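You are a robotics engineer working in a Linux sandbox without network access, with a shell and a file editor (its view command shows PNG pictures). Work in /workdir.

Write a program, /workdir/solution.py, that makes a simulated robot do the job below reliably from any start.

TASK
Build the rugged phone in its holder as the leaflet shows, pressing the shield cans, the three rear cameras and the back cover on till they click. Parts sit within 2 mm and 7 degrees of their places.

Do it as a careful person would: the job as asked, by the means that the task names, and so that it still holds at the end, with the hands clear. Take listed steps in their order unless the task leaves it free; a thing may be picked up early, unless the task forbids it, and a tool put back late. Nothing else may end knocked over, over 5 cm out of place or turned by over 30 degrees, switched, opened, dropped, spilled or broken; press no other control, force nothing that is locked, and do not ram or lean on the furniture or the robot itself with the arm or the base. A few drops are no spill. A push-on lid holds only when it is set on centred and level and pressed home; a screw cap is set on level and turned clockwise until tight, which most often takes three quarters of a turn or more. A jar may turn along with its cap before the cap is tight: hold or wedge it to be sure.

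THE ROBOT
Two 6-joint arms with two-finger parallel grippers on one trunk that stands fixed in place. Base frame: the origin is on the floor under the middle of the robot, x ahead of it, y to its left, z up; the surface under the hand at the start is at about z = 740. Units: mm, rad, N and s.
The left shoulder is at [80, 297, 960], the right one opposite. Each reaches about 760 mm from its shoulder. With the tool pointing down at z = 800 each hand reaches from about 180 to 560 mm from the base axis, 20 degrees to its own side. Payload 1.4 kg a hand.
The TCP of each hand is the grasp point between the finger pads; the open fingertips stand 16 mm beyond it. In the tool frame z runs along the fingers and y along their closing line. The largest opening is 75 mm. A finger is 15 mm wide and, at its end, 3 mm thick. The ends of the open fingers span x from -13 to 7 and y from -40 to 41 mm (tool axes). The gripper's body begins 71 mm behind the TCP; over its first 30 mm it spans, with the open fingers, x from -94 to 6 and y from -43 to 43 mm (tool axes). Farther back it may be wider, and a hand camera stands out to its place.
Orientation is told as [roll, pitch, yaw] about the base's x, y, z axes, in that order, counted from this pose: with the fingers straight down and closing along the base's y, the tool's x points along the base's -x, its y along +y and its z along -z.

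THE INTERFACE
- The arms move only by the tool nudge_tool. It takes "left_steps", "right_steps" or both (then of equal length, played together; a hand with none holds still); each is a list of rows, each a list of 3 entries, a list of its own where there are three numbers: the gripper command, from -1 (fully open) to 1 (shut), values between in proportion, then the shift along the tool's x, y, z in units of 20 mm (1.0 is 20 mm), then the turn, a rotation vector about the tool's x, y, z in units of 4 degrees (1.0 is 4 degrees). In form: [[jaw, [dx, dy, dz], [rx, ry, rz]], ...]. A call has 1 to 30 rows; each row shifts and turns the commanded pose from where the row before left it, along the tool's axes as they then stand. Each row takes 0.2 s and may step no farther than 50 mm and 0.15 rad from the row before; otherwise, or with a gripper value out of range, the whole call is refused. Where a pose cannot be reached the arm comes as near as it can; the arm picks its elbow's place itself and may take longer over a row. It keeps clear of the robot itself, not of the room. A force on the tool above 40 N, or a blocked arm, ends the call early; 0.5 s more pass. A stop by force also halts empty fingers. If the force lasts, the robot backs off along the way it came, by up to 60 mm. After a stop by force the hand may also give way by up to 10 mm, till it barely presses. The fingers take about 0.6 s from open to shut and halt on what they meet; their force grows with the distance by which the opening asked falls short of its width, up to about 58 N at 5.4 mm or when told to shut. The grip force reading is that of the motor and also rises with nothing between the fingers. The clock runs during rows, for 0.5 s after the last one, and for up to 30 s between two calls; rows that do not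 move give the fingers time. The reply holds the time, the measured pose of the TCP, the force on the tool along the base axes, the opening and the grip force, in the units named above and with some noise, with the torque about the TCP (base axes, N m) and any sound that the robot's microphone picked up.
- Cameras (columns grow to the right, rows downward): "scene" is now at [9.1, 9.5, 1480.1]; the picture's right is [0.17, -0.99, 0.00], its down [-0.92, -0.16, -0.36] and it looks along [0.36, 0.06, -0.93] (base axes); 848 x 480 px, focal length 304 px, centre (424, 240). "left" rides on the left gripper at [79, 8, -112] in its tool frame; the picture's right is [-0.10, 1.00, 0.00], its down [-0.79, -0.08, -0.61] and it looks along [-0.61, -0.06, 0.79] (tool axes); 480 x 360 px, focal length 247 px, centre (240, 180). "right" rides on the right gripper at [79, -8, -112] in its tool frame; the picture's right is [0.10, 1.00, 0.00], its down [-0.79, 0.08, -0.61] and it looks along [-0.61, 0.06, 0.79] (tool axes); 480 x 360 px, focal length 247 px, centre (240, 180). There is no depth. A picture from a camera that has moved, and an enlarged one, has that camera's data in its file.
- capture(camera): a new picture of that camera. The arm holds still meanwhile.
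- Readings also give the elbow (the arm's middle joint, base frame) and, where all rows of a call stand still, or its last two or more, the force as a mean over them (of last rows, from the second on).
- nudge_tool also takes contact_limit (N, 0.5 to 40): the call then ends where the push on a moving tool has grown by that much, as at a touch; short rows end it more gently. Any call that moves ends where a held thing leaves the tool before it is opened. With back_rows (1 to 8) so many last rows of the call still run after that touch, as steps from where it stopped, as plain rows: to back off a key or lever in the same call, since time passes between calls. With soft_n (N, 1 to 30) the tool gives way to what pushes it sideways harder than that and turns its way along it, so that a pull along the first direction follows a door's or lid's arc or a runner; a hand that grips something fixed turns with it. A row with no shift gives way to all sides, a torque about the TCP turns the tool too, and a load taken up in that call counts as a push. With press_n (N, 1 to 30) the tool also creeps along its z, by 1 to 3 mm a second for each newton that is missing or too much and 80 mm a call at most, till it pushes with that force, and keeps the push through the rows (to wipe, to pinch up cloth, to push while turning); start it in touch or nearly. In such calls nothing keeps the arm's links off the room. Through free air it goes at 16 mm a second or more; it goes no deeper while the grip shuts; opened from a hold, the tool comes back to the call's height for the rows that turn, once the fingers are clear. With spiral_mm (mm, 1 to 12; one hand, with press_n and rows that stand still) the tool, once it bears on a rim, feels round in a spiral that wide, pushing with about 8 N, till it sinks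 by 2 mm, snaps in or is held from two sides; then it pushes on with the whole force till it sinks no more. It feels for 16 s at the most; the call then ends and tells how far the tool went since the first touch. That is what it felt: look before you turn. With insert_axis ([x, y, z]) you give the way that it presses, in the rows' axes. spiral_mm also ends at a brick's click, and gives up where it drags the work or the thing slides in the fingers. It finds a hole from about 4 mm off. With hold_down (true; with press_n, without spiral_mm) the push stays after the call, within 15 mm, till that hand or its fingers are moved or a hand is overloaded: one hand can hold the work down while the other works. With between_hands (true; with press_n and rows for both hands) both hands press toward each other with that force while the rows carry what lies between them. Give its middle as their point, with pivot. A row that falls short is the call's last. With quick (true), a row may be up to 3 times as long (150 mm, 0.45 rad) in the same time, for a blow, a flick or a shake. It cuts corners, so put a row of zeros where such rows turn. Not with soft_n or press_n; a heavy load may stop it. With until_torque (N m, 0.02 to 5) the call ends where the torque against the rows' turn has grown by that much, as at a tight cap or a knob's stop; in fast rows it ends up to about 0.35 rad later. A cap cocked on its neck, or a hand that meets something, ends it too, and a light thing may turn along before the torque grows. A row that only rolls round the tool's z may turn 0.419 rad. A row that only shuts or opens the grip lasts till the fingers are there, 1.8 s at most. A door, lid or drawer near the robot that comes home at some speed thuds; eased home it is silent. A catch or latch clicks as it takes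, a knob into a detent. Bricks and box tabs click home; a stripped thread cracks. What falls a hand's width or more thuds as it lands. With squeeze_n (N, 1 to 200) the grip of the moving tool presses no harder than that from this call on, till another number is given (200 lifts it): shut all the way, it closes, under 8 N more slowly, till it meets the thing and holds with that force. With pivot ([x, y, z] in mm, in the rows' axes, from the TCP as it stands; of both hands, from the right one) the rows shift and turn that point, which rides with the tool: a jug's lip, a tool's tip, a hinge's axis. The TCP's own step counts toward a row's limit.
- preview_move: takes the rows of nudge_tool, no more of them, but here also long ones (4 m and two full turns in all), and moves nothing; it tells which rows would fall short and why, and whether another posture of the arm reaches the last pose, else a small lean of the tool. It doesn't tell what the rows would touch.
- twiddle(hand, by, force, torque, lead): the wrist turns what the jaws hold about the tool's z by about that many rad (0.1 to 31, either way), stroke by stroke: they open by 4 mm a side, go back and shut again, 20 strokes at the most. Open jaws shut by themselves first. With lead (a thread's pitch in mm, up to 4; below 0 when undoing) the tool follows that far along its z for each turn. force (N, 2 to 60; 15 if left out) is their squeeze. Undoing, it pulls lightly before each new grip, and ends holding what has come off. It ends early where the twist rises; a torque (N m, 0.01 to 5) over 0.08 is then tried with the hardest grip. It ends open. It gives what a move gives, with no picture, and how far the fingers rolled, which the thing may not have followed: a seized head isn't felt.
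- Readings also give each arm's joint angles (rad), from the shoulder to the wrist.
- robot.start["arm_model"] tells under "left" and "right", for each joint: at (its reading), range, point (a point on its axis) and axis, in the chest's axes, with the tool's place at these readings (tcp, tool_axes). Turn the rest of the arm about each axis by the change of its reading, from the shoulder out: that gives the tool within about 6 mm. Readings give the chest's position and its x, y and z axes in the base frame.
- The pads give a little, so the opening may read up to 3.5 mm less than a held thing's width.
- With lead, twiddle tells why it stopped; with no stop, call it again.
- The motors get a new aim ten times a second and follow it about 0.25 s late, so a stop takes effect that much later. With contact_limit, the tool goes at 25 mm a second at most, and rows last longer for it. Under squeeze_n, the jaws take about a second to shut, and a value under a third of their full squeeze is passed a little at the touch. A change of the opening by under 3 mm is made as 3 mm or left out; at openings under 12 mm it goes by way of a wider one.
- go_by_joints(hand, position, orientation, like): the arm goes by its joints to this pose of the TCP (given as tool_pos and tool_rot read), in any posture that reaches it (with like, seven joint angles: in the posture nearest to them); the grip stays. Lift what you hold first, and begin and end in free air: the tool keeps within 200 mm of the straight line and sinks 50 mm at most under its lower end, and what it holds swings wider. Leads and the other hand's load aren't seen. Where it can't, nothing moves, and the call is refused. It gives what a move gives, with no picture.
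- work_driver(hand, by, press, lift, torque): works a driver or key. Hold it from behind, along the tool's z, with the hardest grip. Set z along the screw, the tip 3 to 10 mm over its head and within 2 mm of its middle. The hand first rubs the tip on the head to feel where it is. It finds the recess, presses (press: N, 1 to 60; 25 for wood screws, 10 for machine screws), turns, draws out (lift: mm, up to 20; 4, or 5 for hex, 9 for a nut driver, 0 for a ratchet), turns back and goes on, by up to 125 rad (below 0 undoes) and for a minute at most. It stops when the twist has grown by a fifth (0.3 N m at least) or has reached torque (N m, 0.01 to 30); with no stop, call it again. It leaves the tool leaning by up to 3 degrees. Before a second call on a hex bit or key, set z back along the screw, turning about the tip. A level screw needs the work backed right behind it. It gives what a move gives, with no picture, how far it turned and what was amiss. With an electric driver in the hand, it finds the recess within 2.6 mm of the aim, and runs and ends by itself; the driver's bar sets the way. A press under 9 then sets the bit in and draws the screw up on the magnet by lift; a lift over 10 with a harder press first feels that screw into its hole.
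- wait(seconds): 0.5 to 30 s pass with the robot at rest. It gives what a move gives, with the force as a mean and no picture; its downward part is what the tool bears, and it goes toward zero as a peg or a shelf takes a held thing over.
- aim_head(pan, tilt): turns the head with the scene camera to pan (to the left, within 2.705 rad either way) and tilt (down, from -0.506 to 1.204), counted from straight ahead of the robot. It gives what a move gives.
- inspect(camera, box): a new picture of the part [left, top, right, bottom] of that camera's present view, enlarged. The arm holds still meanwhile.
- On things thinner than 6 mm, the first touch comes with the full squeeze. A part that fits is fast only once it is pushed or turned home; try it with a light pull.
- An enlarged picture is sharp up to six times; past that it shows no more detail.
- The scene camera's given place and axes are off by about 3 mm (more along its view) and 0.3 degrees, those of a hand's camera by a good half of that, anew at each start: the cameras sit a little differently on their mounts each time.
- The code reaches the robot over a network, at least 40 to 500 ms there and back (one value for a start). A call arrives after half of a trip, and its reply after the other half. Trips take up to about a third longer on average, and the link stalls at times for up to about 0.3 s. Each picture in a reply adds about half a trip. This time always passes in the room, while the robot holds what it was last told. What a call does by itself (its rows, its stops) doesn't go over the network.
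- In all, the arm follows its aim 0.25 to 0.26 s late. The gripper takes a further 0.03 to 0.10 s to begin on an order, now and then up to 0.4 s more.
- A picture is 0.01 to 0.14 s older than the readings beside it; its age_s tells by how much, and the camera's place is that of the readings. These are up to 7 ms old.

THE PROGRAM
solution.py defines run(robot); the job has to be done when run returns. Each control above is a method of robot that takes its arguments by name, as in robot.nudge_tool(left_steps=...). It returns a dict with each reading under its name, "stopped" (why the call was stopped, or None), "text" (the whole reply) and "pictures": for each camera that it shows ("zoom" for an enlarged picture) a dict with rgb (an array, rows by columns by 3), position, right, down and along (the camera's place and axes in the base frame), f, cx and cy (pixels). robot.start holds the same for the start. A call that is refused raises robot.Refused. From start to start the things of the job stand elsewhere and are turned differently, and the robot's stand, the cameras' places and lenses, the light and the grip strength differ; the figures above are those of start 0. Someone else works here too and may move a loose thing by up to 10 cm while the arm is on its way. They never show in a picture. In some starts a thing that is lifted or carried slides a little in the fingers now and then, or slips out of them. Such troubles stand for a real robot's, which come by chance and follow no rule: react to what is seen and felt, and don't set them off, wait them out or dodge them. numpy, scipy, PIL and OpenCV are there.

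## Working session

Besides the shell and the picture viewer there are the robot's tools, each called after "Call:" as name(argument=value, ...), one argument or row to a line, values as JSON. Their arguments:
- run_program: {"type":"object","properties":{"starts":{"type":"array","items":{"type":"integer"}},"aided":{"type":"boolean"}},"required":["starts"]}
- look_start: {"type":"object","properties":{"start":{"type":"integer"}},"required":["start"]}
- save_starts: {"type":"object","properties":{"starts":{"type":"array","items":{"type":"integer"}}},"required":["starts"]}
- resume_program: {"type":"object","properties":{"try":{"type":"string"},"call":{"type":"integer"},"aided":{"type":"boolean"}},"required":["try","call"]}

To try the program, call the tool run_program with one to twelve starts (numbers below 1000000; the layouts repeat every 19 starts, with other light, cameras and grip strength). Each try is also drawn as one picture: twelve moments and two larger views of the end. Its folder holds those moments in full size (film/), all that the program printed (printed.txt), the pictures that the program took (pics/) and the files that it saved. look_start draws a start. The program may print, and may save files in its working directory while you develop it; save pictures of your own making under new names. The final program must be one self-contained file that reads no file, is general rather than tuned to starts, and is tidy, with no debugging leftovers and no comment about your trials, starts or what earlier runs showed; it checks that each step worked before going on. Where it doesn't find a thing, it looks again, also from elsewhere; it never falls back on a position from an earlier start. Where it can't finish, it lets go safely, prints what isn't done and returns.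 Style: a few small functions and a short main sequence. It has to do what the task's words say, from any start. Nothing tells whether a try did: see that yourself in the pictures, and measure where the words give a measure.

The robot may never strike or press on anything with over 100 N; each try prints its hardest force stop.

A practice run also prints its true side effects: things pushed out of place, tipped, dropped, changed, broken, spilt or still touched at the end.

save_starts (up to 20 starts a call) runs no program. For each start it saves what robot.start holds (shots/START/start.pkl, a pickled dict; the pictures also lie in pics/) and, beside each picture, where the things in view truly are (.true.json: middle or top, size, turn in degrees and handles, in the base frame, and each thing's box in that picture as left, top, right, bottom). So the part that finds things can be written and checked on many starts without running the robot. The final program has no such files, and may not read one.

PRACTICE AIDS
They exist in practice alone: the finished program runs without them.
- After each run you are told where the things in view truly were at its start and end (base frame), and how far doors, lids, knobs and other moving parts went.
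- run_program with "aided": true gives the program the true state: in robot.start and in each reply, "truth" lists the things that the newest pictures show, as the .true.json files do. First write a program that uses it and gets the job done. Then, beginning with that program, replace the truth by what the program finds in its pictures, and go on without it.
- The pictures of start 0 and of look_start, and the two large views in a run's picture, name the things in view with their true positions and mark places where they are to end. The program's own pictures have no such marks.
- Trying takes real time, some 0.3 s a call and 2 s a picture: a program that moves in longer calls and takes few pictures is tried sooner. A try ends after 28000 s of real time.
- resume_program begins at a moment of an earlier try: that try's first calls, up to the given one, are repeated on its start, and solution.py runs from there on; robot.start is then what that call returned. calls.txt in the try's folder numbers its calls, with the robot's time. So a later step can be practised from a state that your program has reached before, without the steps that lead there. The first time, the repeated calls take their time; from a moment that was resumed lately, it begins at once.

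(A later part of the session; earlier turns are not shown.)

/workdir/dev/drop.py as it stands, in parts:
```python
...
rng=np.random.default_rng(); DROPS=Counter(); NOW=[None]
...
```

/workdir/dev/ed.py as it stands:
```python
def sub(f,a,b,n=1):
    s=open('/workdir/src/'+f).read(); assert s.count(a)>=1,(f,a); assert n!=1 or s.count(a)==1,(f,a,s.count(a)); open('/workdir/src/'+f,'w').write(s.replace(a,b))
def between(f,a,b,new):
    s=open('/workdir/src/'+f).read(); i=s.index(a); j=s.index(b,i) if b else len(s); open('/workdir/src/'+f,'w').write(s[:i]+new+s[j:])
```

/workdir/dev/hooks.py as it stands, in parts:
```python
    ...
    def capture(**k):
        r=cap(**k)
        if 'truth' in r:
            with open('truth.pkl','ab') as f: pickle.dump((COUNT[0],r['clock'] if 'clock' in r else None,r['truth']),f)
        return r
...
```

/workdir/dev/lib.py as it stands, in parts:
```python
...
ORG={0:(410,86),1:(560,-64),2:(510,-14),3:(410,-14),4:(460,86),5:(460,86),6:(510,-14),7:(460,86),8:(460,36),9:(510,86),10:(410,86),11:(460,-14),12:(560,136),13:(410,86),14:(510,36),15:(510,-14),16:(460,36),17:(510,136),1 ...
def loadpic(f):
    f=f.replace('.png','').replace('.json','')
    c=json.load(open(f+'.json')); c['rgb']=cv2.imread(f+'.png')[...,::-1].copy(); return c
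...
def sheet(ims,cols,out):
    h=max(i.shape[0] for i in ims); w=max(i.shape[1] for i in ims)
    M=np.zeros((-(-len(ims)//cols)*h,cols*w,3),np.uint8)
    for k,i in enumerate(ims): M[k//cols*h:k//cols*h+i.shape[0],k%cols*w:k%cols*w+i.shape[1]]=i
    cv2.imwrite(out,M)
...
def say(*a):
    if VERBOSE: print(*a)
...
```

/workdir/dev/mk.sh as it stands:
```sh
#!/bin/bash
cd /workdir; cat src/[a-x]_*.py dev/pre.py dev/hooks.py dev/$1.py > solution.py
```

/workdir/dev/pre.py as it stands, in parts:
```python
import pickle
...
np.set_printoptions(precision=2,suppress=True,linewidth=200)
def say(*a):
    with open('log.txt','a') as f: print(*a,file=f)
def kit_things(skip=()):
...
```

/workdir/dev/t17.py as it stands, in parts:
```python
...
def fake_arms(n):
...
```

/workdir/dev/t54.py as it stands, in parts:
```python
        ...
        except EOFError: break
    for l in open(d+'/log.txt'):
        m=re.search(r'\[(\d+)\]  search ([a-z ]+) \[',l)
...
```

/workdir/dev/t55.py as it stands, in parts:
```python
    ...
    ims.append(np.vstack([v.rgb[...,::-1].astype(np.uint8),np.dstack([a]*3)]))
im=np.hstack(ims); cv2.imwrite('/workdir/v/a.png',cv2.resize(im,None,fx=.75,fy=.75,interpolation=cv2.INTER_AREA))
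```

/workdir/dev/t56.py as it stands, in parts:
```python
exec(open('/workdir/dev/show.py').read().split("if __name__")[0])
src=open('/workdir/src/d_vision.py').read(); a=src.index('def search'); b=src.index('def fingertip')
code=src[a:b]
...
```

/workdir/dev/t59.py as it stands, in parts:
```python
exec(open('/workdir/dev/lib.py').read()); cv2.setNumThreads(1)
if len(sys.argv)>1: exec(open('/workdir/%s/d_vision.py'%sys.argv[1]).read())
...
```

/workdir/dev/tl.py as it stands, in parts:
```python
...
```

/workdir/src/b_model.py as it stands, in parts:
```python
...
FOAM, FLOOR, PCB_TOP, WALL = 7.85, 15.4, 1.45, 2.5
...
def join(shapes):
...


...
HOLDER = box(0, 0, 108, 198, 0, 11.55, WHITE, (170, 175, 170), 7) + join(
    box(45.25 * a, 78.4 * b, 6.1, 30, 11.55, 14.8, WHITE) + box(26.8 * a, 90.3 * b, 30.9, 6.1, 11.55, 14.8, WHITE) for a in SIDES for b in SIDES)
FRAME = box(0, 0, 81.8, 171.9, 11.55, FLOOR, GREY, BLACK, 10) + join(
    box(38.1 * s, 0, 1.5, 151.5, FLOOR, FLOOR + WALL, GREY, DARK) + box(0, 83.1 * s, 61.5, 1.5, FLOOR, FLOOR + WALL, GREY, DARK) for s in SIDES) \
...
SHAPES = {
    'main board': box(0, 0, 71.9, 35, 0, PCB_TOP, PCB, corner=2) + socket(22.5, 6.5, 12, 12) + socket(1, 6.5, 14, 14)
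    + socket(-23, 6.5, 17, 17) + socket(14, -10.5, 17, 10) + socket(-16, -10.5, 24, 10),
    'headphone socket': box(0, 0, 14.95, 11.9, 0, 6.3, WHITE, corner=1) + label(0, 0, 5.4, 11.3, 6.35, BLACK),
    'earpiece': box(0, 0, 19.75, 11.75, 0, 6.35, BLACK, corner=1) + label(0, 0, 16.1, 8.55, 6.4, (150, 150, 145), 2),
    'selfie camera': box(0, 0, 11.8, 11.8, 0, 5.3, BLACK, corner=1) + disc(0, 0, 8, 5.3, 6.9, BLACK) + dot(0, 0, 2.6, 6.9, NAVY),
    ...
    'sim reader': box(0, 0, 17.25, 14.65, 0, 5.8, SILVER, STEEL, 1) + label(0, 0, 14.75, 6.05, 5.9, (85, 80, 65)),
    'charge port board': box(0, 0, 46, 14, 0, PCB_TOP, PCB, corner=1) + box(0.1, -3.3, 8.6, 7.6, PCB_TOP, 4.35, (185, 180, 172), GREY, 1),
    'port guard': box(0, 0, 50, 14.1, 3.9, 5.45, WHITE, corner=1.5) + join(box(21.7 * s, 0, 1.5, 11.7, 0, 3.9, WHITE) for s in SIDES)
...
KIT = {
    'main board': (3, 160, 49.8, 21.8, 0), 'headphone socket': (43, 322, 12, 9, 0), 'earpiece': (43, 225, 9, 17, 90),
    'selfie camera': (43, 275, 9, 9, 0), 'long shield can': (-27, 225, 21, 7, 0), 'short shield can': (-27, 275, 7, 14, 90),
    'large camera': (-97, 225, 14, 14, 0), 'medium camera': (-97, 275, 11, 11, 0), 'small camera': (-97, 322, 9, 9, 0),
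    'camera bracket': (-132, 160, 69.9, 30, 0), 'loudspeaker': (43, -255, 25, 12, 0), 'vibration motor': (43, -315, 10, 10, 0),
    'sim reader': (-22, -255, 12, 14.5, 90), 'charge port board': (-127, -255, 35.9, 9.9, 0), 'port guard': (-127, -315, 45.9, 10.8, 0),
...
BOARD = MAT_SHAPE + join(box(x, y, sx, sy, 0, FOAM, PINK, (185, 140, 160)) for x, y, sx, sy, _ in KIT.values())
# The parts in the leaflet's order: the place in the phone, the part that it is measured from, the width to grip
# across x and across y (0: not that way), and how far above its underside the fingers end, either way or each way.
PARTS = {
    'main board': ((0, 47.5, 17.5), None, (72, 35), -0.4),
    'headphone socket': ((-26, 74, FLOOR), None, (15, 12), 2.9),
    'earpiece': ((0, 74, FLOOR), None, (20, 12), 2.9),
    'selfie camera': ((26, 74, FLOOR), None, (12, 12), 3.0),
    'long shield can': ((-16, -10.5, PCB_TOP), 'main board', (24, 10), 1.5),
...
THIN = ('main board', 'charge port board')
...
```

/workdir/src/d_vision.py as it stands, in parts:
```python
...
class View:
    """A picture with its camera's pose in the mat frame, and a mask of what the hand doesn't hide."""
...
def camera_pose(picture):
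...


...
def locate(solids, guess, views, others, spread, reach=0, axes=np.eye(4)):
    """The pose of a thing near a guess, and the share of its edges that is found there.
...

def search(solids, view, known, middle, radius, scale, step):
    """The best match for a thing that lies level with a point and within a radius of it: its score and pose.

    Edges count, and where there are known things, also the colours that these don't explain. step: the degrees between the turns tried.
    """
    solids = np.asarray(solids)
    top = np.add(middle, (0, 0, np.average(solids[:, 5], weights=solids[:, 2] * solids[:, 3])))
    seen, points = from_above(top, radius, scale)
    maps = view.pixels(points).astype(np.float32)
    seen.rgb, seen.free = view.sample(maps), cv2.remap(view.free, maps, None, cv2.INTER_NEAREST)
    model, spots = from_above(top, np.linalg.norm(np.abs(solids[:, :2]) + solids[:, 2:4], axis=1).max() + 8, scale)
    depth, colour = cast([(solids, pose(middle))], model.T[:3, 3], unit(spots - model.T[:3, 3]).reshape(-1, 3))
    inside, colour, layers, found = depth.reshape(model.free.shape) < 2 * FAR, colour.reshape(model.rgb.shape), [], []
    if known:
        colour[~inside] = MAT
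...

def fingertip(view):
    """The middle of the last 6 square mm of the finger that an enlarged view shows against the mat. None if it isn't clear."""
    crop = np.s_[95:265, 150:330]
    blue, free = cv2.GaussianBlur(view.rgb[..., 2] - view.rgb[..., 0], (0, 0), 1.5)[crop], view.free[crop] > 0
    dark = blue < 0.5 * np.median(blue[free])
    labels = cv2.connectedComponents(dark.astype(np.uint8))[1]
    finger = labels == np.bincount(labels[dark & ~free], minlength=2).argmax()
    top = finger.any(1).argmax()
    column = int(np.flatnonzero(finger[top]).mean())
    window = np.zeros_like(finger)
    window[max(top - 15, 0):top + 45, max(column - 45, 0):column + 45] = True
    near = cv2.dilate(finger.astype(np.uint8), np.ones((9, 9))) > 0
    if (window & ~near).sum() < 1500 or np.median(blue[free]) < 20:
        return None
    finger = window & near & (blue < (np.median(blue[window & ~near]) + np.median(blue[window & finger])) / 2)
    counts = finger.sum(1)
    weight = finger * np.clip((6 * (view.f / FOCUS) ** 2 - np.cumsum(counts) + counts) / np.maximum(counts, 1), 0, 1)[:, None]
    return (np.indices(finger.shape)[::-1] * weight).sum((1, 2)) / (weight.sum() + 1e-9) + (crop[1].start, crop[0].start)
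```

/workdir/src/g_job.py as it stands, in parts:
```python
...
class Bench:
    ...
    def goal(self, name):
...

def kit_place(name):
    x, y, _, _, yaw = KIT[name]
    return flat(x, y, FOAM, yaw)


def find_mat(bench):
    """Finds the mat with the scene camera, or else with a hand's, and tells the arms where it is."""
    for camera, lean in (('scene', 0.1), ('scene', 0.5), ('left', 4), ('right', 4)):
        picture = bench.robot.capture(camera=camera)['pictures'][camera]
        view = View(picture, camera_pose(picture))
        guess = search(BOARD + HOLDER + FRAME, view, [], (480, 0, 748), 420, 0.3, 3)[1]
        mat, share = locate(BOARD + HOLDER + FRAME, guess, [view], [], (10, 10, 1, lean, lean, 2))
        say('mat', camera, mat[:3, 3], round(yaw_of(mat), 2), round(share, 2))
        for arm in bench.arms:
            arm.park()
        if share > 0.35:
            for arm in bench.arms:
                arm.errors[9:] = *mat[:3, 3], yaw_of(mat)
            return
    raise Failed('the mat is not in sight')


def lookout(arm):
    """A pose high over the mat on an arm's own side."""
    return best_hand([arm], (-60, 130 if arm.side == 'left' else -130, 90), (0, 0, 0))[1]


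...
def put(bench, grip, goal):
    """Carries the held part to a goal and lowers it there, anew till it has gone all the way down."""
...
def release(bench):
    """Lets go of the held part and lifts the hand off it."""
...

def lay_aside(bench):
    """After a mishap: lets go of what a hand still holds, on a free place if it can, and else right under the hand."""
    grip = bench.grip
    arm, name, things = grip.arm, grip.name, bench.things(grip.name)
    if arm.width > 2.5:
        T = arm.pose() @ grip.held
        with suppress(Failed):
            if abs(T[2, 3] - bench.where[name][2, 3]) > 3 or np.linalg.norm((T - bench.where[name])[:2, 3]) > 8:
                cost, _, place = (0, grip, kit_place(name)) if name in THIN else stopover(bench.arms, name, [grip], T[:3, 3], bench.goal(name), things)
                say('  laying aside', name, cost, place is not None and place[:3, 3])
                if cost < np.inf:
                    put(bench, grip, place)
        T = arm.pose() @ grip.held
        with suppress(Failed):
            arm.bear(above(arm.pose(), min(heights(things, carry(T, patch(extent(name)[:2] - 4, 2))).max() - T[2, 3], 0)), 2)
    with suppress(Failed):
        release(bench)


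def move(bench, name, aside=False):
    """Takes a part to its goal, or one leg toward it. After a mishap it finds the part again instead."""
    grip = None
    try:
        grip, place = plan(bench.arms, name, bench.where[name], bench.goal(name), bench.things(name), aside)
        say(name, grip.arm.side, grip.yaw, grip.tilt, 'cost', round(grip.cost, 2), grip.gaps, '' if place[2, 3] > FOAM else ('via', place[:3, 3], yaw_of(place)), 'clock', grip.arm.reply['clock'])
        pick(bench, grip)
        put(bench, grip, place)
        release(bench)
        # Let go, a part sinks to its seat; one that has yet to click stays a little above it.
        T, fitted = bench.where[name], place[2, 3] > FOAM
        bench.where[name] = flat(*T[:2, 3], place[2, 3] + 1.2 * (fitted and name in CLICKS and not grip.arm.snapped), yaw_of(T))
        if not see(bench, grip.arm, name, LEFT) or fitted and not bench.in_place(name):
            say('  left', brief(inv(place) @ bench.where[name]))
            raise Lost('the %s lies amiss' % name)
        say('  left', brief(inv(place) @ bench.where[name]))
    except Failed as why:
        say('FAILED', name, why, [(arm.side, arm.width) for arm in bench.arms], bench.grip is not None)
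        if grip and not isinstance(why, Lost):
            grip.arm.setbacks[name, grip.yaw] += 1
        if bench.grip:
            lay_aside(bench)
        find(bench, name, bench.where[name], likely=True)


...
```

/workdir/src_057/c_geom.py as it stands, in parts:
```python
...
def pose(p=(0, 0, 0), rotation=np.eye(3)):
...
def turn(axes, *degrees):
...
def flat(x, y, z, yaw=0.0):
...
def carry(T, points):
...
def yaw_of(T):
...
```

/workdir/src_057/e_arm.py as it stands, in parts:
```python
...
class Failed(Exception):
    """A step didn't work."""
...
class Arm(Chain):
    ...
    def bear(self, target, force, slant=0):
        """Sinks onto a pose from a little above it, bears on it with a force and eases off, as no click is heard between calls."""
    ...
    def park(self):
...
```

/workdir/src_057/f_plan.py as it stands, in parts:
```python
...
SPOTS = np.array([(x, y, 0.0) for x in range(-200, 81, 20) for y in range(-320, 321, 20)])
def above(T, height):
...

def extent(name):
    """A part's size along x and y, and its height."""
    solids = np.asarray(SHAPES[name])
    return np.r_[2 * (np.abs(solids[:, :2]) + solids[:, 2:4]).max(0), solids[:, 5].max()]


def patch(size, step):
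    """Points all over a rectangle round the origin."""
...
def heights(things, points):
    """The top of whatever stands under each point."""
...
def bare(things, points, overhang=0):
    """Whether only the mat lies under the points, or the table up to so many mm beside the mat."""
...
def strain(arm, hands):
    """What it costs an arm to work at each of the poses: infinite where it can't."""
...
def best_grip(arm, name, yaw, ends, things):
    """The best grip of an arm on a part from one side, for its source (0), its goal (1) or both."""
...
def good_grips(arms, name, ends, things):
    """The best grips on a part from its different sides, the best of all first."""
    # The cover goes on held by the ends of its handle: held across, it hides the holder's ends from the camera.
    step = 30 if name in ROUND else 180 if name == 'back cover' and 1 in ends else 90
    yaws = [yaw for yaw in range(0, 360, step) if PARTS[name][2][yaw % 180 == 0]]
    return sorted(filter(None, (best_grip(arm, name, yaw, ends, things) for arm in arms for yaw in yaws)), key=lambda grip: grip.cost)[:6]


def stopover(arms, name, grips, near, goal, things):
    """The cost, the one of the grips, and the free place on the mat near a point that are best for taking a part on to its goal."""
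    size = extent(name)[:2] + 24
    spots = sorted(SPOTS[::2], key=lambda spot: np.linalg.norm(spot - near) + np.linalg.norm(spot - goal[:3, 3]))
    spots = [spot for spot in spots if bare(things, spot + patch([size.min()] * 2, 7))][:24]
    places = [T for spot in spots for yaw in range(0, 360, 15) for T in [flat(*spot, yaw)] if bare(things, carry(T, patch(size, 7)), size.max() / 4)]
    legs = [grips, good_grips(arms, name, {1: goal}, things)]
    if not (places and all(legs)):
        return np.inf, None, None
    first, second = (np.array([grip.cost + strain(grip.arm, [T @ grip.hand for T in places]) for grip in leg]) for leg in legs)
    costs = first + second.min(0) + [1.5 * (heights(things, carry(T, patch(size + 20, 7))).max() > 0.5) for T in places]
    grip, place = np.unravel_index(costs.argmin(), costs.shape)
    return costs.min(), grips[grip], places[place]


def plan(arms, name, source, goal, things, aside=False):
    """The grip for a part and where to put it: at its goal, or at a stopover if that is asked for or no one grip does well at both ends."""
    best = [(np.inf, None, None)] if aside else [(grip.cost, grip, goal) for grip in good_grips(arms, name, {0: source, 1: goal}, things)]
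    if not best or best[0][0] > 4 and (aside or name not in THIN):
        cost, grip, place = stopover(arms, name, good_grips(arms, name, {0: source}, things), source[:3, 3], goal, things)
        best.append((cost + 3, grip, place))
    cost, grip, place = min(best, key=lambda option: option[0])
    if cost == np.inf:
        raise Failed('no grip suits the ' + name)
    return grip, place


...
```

```bash
cd /workdir; ls runs/056_start61/pics | head -4; cat > dev/t60.py <<'EOF'
exec(open('/workdir/dev/lib.py').read()); cv2.setNumThreads(1)
src=open('/workdir/src/d_vision.py').read(); a=src.index('def search'); b=src.index('def fingertip')
exec(src[a:b].replace('np.average(solids[:, 5], weights=solids[:, 2] * solids[:, 3])',sys.argv[1]))
F={}
for r in sorted(glob.glob('/workdir/runs/0[345]*_start*')):
    s=int(r.split('start')[1]); f=sorted(glob.glob(r+'/pics/00[0-3]_scene.png'))
    if f and s>18: F[s]=f[0]
E=[]
for s,f in sorted(F.items()):
    p=loadpic(f); v=View(p,camera_pose(p))
    sc,g=search(BOARD+HOLDER+FRAME,v,[],(480,0,748),420,.3,3)
    R=[locate(BOARD+HOLDER+FRAME,g,[v],[],(10,10,1,.1,.1,2),reach) for reach in (0,10)]
    e=np.linalg.norm((g-R[1][0])[:2,3]); E.append(e)
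    if e>12 or R[1][1]<.45 or abs(R[0][1]-R[1][1])>.05: print(s,round(sc,2),(g[:2,3]-ORG[s%19]).round(),*('| %s %.1f %.2f'%((m[:2,3]-ORG[s%19]).round(1),yaw_of(m),sh) for m,sh in R))
print(sys.argv[1],len(E),np.percentile(E,(50,90,100)))
EOF
(OMP_NUM_THREADS=1 timeout 570 python3 dev/t60.py 'np.median(solids[:, 5])' > /tmp/a.txt 2>&1 &  OMP_NUM_THREADS=1 timeout 550 python3 dev/t60.py 'np.mean(solids[:, 5])*0.75' > /tmp/b.txt 2>&1; wait); cat /tmp/a.txt /tmp/b.txt
```

```text
000_left.json
000_left.png
000_right.json
000_right.png
21 0.3 [-10. -23.] | [ 2.3 -3.9] 0.1 0.77 | [ 2.2 -3.8] 0.1 0.79
28 0.32 [ -7. -19.] | [ 4.2 -0.3] -0.1 0.82 | [ 4.2 -0.4] -0.1 0.83
29 0.27 [ -3. -16.] | [ -0.5 -19.6] -179.6 0.36 | [ -0.4 -18.5] -179.6 0.36
36 0.27 [-10.   1.] | [-3.9  2.3] -0.2 0.21 | [-4.2  4.2] -0.2 0.23
52 0.36 [3. 1.] | [8.8 2.5] -0.1 0.44 | [8.8 2.5] -0.1 0.44
63 0.37 [-3. -6.] | [ 2.1 -2.5] -0.2 0.26 | [ 2.1 -2.4] -0.2 0.26
68 0.47 [-7. -9.] | [-2.8 -8.2] 0.1 0.44 | [-2.8 -8.2] 0.1 0.44
np.median(solids[:, 5]) 43 [ 4.    8.22 22.5 ]
23 0.33 [ -3. -13.] | [1.5 1.1] 0.2 0.78 | [1.5 1.1] 0.2 0.78
33 0.27 [10. 14.] | [1.8 2.1] 0.1 0.74 | [1.8 2.1] 0.1 0.75
36 0.28 [-7.  1.] | [-3.9  2.4] -0.2 0.21 | [-4.2  4.8] -0.2 0.22
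41 0.23 [10. 21.] | [5.5 8.5] 0.3 0.58 | [5.4 8.5] 0.3 0.59
52 0.36 [7. 1.] | [8.8 2.5] -0.1 0.44 | [8.8 2.5] -0.1 0.44
63 0.36 [ 0. -3.] | [ 2.2 -2.4] -0.2 0.26 | [ 2.2 -2.4] -0.2 0.26
66 0.42 [-3. -6.] | [-1.4  7.4] 0.1 0.83 | [-1.4  7.4] 0.1 0.83
68 0.49 [-3. -9.] | [-2.8 -8.2] 0.1 0.44 | [-2.8 -8.2] 0.1 0.45
np.mean(solids[:, 5])*0.75 43 [ 3.12 11.   14.59]
```

```bash
cd /workdir; python3 - <<'EOF'
exec(open('/workdir/dev/lib.py').read())
F={}
for r in sorted(glob.glob('/workdir/runs/0[345]*_start*')):
    s=int(r.split('start')[1]); f=sorted(glob.glob(r+'/pics/00[0-3]_scene.png'))
    if f and s>18: F[s]=f[0]
ims=[]
for s in (29,36,63,21,41,52):
    im=cv2.imread(F[s])[60:420,150:700].copy(); cv2.putText(im,str(s),(5,20),0,.7,(0,255,255),2); ims.append(im)
sheet(ims,3,'/workdir/v/a.png')
EOF
```

```text
(no output)
```

View /workdir/v/a.png

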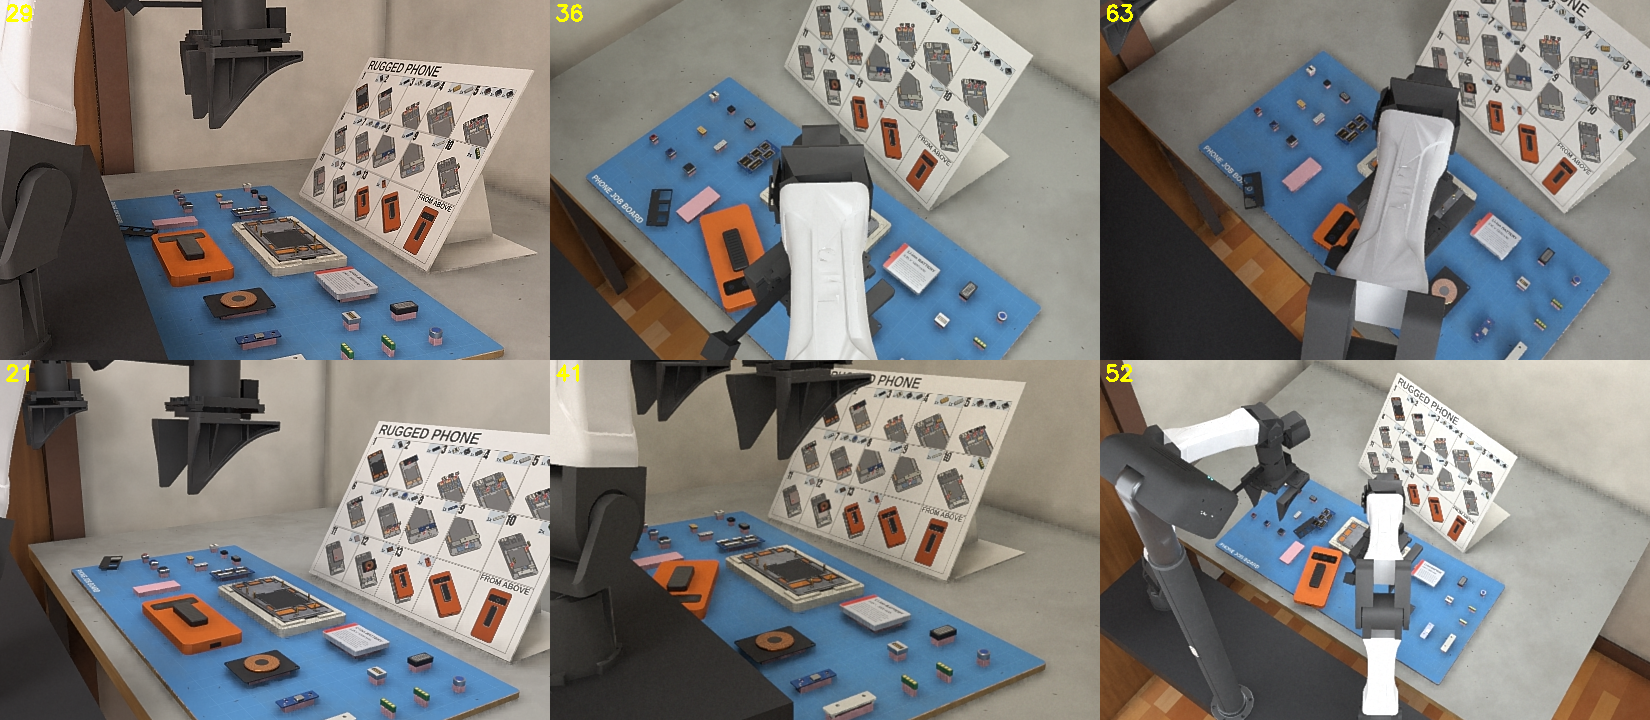

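```bash
cd /workdir; cat > /tmp/e1.py <<'EOF'
exec(open('/workdir/dev/ed.py').read())
sub('d_vision.py','np.average(solids[:, 5], weights=solids[:, 2] * solids[:, 3])','solids[:, 4:6].mean()')
between('g_job.py','def find_mat(bench):','def lookout(arm):','''def find_mat(bench):
    """Finds the mat with the scene camera, before or after the arms make way, or else with a hand's, and tells the arms where it is."""
    whole, found = BOARD + HOLDER + FRAME, []
    for camera, lean, needed in (('scene', 0.1, 0.55), ('scene', 0.1, 0.35), ('left', 4, 0.35), ('right', 4, 0.35)):
        picture = bench.robot.capture(camera=camera)['pictures'][camera]
        view = View(picture, camera_pose(picture))
        guess = search(whole, view, [], (480, 0, 748), 420, 0.3, 3)[1]
        found += [locate(whole, guess @ flat(0, 0, 0, yaw), [view], [], (10, 10, 1, lean, lean, 2), 10) for yaw in (0, 180)]
        mat, share = max(found, key=lambda match: match[1])
        say('mat', camera, mat[:3, 3], round(yaw_of(mat), 2), np.array([match[1] for match in found]))
        for arm in bench.arms:
            arm.park()
        if share > needed:
            for arm in bench.arms:
                arm.errors[9:] = *mat[:3, 3], yaw_of(mat)
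            return
    raise Failed('the mat is not in sight')


''')
EOF
python3 /tmp/e1.py; grep -H "mat " runs/0[45]*/log.txt | sed 's/\[[0-9]*\]//g' | awk '{c[$1]++; l[$1]=l[$1]" | "$0} END{for(k in c) if(c[k]>1) print l[k]}' | sed 's/runs\///g; s/\/log.txt//g' | cut -c1-200
cat > dev/t60.py <<'EOF'
exec(open('/workdir/dev/lib.py').read()); cv2.setNumThreads(1)
F={}
for r in sorted(glob.glob('/workdir/runs/0[345]*_start*')):
    s=int(r.split('start')[1]); f=sorted(glob.glob(r+'/pics/00[0-3]_scene.png'))
    if f: F[s]=f[0]
E=[];S=[]
for s,f in sorted(F.items())[int(sys.argv[1])::2]:
    p=loadpic(f); v=View(p,camera_pose(p))
    sc,g=search(BOARD+HOLDER+FRAME,v,[],(480,0,748),420,.3,3)
    R=[locate(BOARD+HOLDER+FRAME,g@flat(0,0,0,yaw),[v],[],(10,10,1,.1,.1,2),10) for yaw in (0,180)]
    e=np.linalg.norm((g-R[0][0])[:2,3]); E.append(e); S.append(R[1][1])
    if e>12 or R[0][1]<.55: print(s,round(sc,2),(g[:2,3]-ORG[s%19]).round(),*('| %s %.1f %.2f'%((m[:2,3]-ORG[s%19]).round(1),yaw_of(m),sh) for m,sh in R))
print(sys.argv[1],len(E),np.percentile(E,(50,90,100)),np.percentile(S,(50,90,100)))
EOF
(OMP_NUM_THREADS=1 timeout 570 python3 dev/t60.py 0 > /tmp/a.txt 2>&1 &  OMP_NUM_THREADS=1 timeout 550 python3 dev/t60.py 1 > /tmp/b.txt 2>&1; wait); cat /tmp/a.txt /tmp/b.txt
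```

```text
 | 048_start36:mat scene [816.35 317.36 748.05] -42.29 0.17 | 048_start36:mat scene [506.06 137.78 746.86] -0.37 0.73
 | 056_start63:mat scene [387.08 -15.89 748.88] 179.86 0.17 | 056_start63:mat scene [511.97 -15.3  749.1 ] -0.09 0.73
 | 053_start36:mat scene [816.34 317.29 748.08] -42.31 0.18 | 053_start36:mat scene [506.05 137.78 746.86] -0.37 0.72
17 0.34 [ 3. -9.] | [ 7.5 -3.3] -0.1 0.40 | [ 7.4 -3.4] 179.9 0.16
28 0.32 [ -3. -13.] | [ 4.2 -0.3] -0.1 0.82 | [ 1.7 -3.5] 179.4 0.42
34 0.44 [-3. -3.] | [-1.  -0.6] 0.0 0.47 | [-2.2 -0.8] 179.1 0.17
36 0.27 [-7.  1.] | [-4.2  4.8] -0.2 0.22 | [-4.2  5. ] 179.7 0.09
52 0.36 [3. 1.] | [8.8 2.5] -0.1 0.44 | [11.2  2.7] 179.8 0.19
61 0.43 [ 0. -3.] | [ 2.2 -1. ] -0.2 0.45 | [ 2.2 -1.4] -179.9 0.15
63 0.36 [-3. -3.] | [ 2.1 -2.4] -0.2 0.26 | [2.6 1.7] -179.2 0.09
68 0.47 [-3. -9.] | [-2.8 -8.2] 0.1 0.45 | [-2.4 -8.1] 179.5 0.14
0 24 [ 3.05  6.33 14.46] [0.3  0.38 0.42]
8 0.41 [3. 1.] | [6.  2.1] 0.3 0.49 | [7.6 3.7] 179.1 0.27
23 0.32 [ -3. -13.] | [1.5 1.1] 0.2 0.78 | [  4.1 -16. ] -179.9 0.32
1 24 [ 3.21  8.82 14.59] [0.34 0.4  0.44]
```

```bash
cd /workdir; cat > /tmp/e1.py <<'EOF'
exec(open('/workdir/dev/ed.py').read())
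between('g_job.py','def lay_aside(bench):','def move(bench','''def lay_aside(bench):
    """After a mishap: lets go of what a hand still holds, on a free place if it can, and else right under the hand."""
    grip = bench.grip
    arm, name, things = grip.arm, grip.name, bench.things(grip.name)
    T, last = arm.pose() @ grip.held, bench.where[name]
    with suppress(Failed):
        if arm.width > 2.5 and (abs(T[2, 3] - last[2, 3]) > 3 or np.linalg.norm((T - last)[:2, 3]) > 8):
            cost, _, place = stopover(bench.arms, name, [grip], T[:3, 3], bench.goal(name), things)
            say('  laying aside', name, cost, place is not None and place[:3, 3])
            if cost < np.inf:
                put(bench, grip, place)
    T = arm.pose() @ grip.held
    fall = min(heights(things, carry(T, patch(extent(name)[:2] - 4, 2))).max() - T[2, 3], 0)
    with suppress(Failed):
        if arm.width > 2.5:
            arm.bear(above(arm.pose(), fall), 2)
    with suppress(Failed):
        release(bench)
    bench.where[name] = above(T, fall)


''')
between('f_plan.py','def stopover(','def plan(','''def free_places(name, near, goal, things):
    """Where a part may be set down on its way from a point to its goal. A thin one can be taken well only from its foam block."""
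    if name in THIN:
        return [kit_place(name) @ flat(0, 0, 0, yaw) for yaw in (0, 180)]
    size = extent(name)[:2] + 24
    spots = sorted(SPOTS[::2], key=lambda spot: np.linalg.norm(spot - near) + np.linalg.norm(spot - goal[:3, 3]))
    spots = [spot for spot in spots if bare(things, spot + patch([size.min()] * 2, 7))][:24]
    return [T for spot in spots for yaw in range(0, 360, 15) for T in [flat(*spot, yaw)] if bare(things, carry(T, patch(size, 7)), size.max() / 4)]


def stopover(arms, name, grips, near, goal, things):
    """The cost, the one of the grips, and the free place near a point that are best for taking a part on to its goal."""
    places, legs = free_places(name, near, goal, things), [grips, good_grips(arms, name, {1: goal}, things)]
    if not (places and all(legs)):
        return np.inf, None, None
    first, second = (np.array([grip.cost + strain(grip.arm, [T @ grip.hand for T in places]) for grip in leg]) for leg in legs)
    costs = first + second.min(0) + [1.5 * (heights(things, carry(T, patch(extent(name)[:2] + 44, 7))).max() > 0.5) for T in places]
    grip, place = np.unravel_index(costs.argmin(), costs.shape)
    return costs.min(), grips[grip], places[place]


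''')
sub('f_plan.py','if not best or best[0][0] > 4 and (aside or name not in THIN):','if not best or best[0][0] > 4:')
sub('f_plan.py',"""    yaws = [yaw for yaw in range(0, 360, step) if PARTS[name][2][yaw % 180 == 0]]
    return sorted(filter(None, (best_grip(arm, name, yaw, ends, things) for arm in arms for yaw in yaws)), key=lambda grip: grip.cost)[:6]""",
"""    grips = (best_grip(arm, name, yaw, ends, things) for arm in arms for yaw in range(0, 360, step))
    return sorted(filter(None, grips), key=lambda grip: grip.cost)[:6]""")
sub('b_model.py',"across x and across y (0: not that way), and","across x and across y, and")
sub('g_job.py','''def kit_place(name):
    x, y, _, _, yaw = KIT[name]
    return flat(x, y, FOAM, yaw)


''','')
sub('f_plan.py','''def extent(name):''','''def kit_place(name):
    x, y, _, _, yaw = KIT[name]
    return flat(x, y, FOAM, yaw)


def extent(name):''')
EOF
python3 /tmp/e1.py; cat dev/t41.py; cat dev/t40.py
```

```text
# planner for the cover
exec(open('/workdir/dev/t17.py').read().split("if __name__")[0])
for n,x,y,yaw in ((0,215,130,-6),(0,200,100,0),(0,215,60,45),(0,225,86,90),(3,265,23,149),(1,376,-57,4),(12,425,114,181),(10,268,86,0),(14,357,93,-70)):
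  out=[]
  for seed in range(2):
    arms=fake_arms(n); rng=np.random.default_rng(seed)
    for a in arms: a.errors[:6]=rng.normal(0,0.025,6)*(seed>0)
    where={}
    name='back cover'
    for k in list(PARTS)[:19]: where[k]=(where[PARTS[k][1]] if PARTS[k][1] else np.eye(4))@pose(PARTS[k][0])
    where[name]=flat(x-ORG[n][0],y-ORG[n][1],0,yaw); goal=pose(PARTS[name][0])
    things=[(BOARD,np.eye(4)),(HOLDER,np.eye(4)),(FRAME,np.eye(4))]+[(SHAPES[k],T) for k,T in where.items() if k!=name]
    txt=''
    for leg in range(3):
        try: g,to=plan(arms,name,where[name],goal,things)
        except Failed as e: txt+='FAIL'; break
        txt+='%s%d/%d%s:%.1f'%(g.arm.side[0],g.yaw,g.tilt,'s%d'%np.hypot(*g.axes[:2,3]) if g.axes[:2,3].any() else '',g.cost); where[name]=to
        if to is goal: break
        txt+='>(%d,%d,%d)'%(*to[:2,3],yaw_of(to))
    out.append(txt)
  print(n,x,y,yaw,' | '.join(out),flush=True)
# planner for the bracket near the robot
exec(open('/workdir/dev/t17.py').read().split("if __name__")[0])
for n,x,y,yaw in ((0,216,283,70),(0,218,366,70),(13,220,344,268),(10,209,226,-36),(3,239,233,168),(0,200,200,45),(0,205,100,-135),(0,195,250,0),(0,195,250,90)):
  out=[]
  for seed in range(4):
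    arms=fake_arms(n); rng=np.random.default_rng(seed)
    for a in arms: a.errors[:6]=rng.normal(0,0.025,6)*(seed>0)
    where={k:flat(x,y,FOAM,yaw) for k,(x,y,_,_,yaw) in KIT.items()}
    name='camera bracket'
    for k in list(PARTS)[:9]: where[k]=(where[PARTS[k][1]] if PARTS[k][1] else np.eye(4))@pose(PARTS[k][0])
    where[name]=flat(x-ORG[n][0],y-ORG[n][1],0,yaw); where['back cover']=flat(-130,-20,0,0); goal=pose(PARTS[name][0])
    things=[(BOARD,np.eye(4)),(HOLDER,np.eye(4)),(FRAME,np.eye(4))]+[(SHAPES[k],T) for k,T in where.items() if k!=name]
    txt=''
    for leg in range(3):
        try: g,to=plan(arms,name,where[name],goal,things)
        except Failed as e: txt+='FAIL'; break
        txt+='%s%d/%d%s:%.0f'%(g.arm.side[0],g.yaw,g.tilt,'s%d'%np.hypot(*g.axes[:2,3]) if g.axes[:2,3].any() else '',g.cost); where[name]=to
        if to is goal: break
        txt+='>'
    try: a,h=best_hand(arms,np.array([x-ORG[n][0],y-ORG[n][1],0]),(-10,40,-55)); txt+=' E(%s %d %d)'%(a.side[0],yaw_of(h),lean_of(h))
    except Failed: txt+=' EFAIL'
    out.append(txt)
  print(n,x,y,yaw,' | '.join(out),flush=True)
```

```bash
cd /workdir; python3 dev/tl.py 056_start74 'charge port board' | tail -4; for r in 057_start4 057_start6 057_start8 057_start17; do python3 dev/tl.py $r 'charge port board' | tail -1; done; cat > dev/t61.py <<'EOF'
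exec(open('/workdir/dev/t17.py').read().split("if __name__")[0])
def story(n,name,T,upto,seed=0):
    arms=fake_arms(n); rng=np.random.default_rng(seed)
    for a in arms: a.errors[:6]=rng.normal(0,0.025,6)*(seed>0)
    where={k:kit_place(k) for k in KIT}; where['back cover']=flat(-130,-20,0,0); where['camera bracket']=flat(-180,220,0,0)
    for k in list(PARTS)[:list(PARTS).index(name)]: where[k]=(where[PARTS[k][1]] if PARTS[k][1] else np.eye(4))@pose(PARTS[k][0])
    where[name]=T; goal=pose(PARTS[name][0]); txt=''
    things=[(BOARD,np.eye(4)),(HOLDER,np.eye(4)),(FRAME,np.eye(4))]+[(SHAPES[k],T) for k,T in where.items() if k!=name]
    for leg in range(3):
        try: g,to=plan(arms,name,where[name],goal,things)
        except Failed as e: txt+='FAIL'; break
        txt+='%s%d/%d%s:%.0f'%(g.arm.side[0],g.yaw,g.tilt,'s' if g.axes[:2,3].any() else '',g.cost); where[name]=to
        if to is goal: break
        txt+='>%d '%yaw_of(to)
    return txt
M,P='main board','charge port board'
C=[(M,kit_place(M)),(M,pose((2.5,108,7.65),turn('x',-26.4))),(M,pose((1.8,135,4),turn('x',14.4))),(M,flat(-70,130,0,50)),(P,kit_place(P)),(P,flat(-70,-220,0,20)),(P,flat(-50,-120,0,100))]
for n in range(int(sys.argv[1]),19,2): print(n,' | '.join(story(n,name,T,name,n) for name,T in C),flush=True)
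EOF
(OMP_NUM_THREADS=1 timeout 570 python3 dev/t61.py 0 > /tmp/a.txt 2>&1 &  OMP_NUM_THREADS=1 timeout 550 python3 dev/t61.py 1 > /tmp/b.txt 2>&1; wait); sort -n /tmp/a.txt /tmp/b.txt
```

```text
[0] None charge port board [-127 -255   10    0    0]
[86] None charge port board [ -77 -166    9   17   17]
[160] None charge port board [ -47 -144    2    1    0]
[224] None charge port board [-103 -238    2  194  180]
[68] None charge port board [ -43 -140    2    1    0]
[117] None charge port board [ -20 -124    2  178  156]
0 l0/5:0 | l270/5:6 | l270/5:6 | l0/0:5 | r90/5:0 | r90/0:6 | r0/0:6>0 r90/5:0
1 l0/30s:4 | l270/40:16 | r90/40:14 | r0/25s:10 | r270/0:1 | r270/0:6 | r180/0:6>180 r270/0:1
2 l0/15:1 | l270/15:6 | l270/15:6 | l0/10s:8 | r90/5:0 | r270/0:7 | r180/0:6>180 r90/5:0
3 l0/5:0 | l270/5:6 | l270/5:6 | l0/0:5 | r90/5:0 | r90/0:6 | r180/0:6>180 r90/5:0
4 l0/5:0 | l270/5:6 | l270/5:6 | l0/0:5 | r90/10:0 | r90/10:8 | r0/0:6>0 r90/10:0
5 l0/5:0 | l270/5:6 | l270/5:6 | l0/0:5 | r90/10:0 | r90/10:8 | r0/0:6>0 r90/10:0
6 l0/15:1 | l270/15:6 | l270/15:6 | l0/10s:8 | r90/5:0 | r90/5:7 | r180/0:6>180 r90/5:0
7 l0/5:0 | l270/5:6 | l270/5:6 | l0/0:5 | r90/10:0 | r90/10:8 | r0/0:6>0 r90/10:0
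8 l0/5:0 | l270/5:6 | l270/5:6 | l0/0:5 | r90/5:0 | r90/0:6 | r0/0:6>0 r90/5:0
9 l0/5:0 | l270/5:6 | l270/5:6 | l0/5:6 | l270/25:2 | l270/25:11 | r0/0:6>0 l270/25:2
10 l0/5:0 | l270/5:6 | l270/5:6 | l0/0:5 | r90/5:0 | r90/0:6 | r0/0:6>0 r90/5:0
11 l0/5:0 | l270/5:6 | l270/5:6 | l0/5:6 | r90/5:0 | r90/0:6 | r180/0:6>180 r90/5:0
12 l0/15:1 | l270/15:6 | l270/15:6 | l0/10:7 | l270/35:4 | l270/35:14 | r0/30:12>0 l270/35:4
13 l0/5:0 | l270/5:6 | l270/5:6 | l0/0:5 | r90/5:0 | r90/0:6 | r0/0:6>0 r90/5:0
14 l0/10:0 | l270/10:6 | l270/10:6 | l0/10:7 | r90/15:1 | r90/15:9 | r0/0:6>0 r90/15:1
15 l0/15:1 | l270/15:6 | l270/15:6 | l0/10s:8 | r90/5:0 | r90/0:7 | r180/0:6>180 r90/5:0
16 l0/5:0 | l270/5:6 | l270/5:6 | l0/0:5 | r90/5:0 | r90/0:6 | r0/0:6>0 r90/5:0
17 l0/5:0 | l270/5:6 | l270/5:6 | l0/0:5 | l270/15:1 | l270/20:10 | r0/30:13
18 l0/5:0 | l270/5:6 | l270/5:6 | l0/5:6 | r90/25:2 | r90/25:11 | r0/0:6>0 r90/25:2
```

```bash
cd /workdir; sed -i "s/^WHICH=.*/WHICH=['main board','charge port board']/; s/^TIMES=1/TIMES=2/" dev/drop.py; dev/mk.sh drop; python3 -m py_compile solution.py && echo ok
```

```text
ok
```

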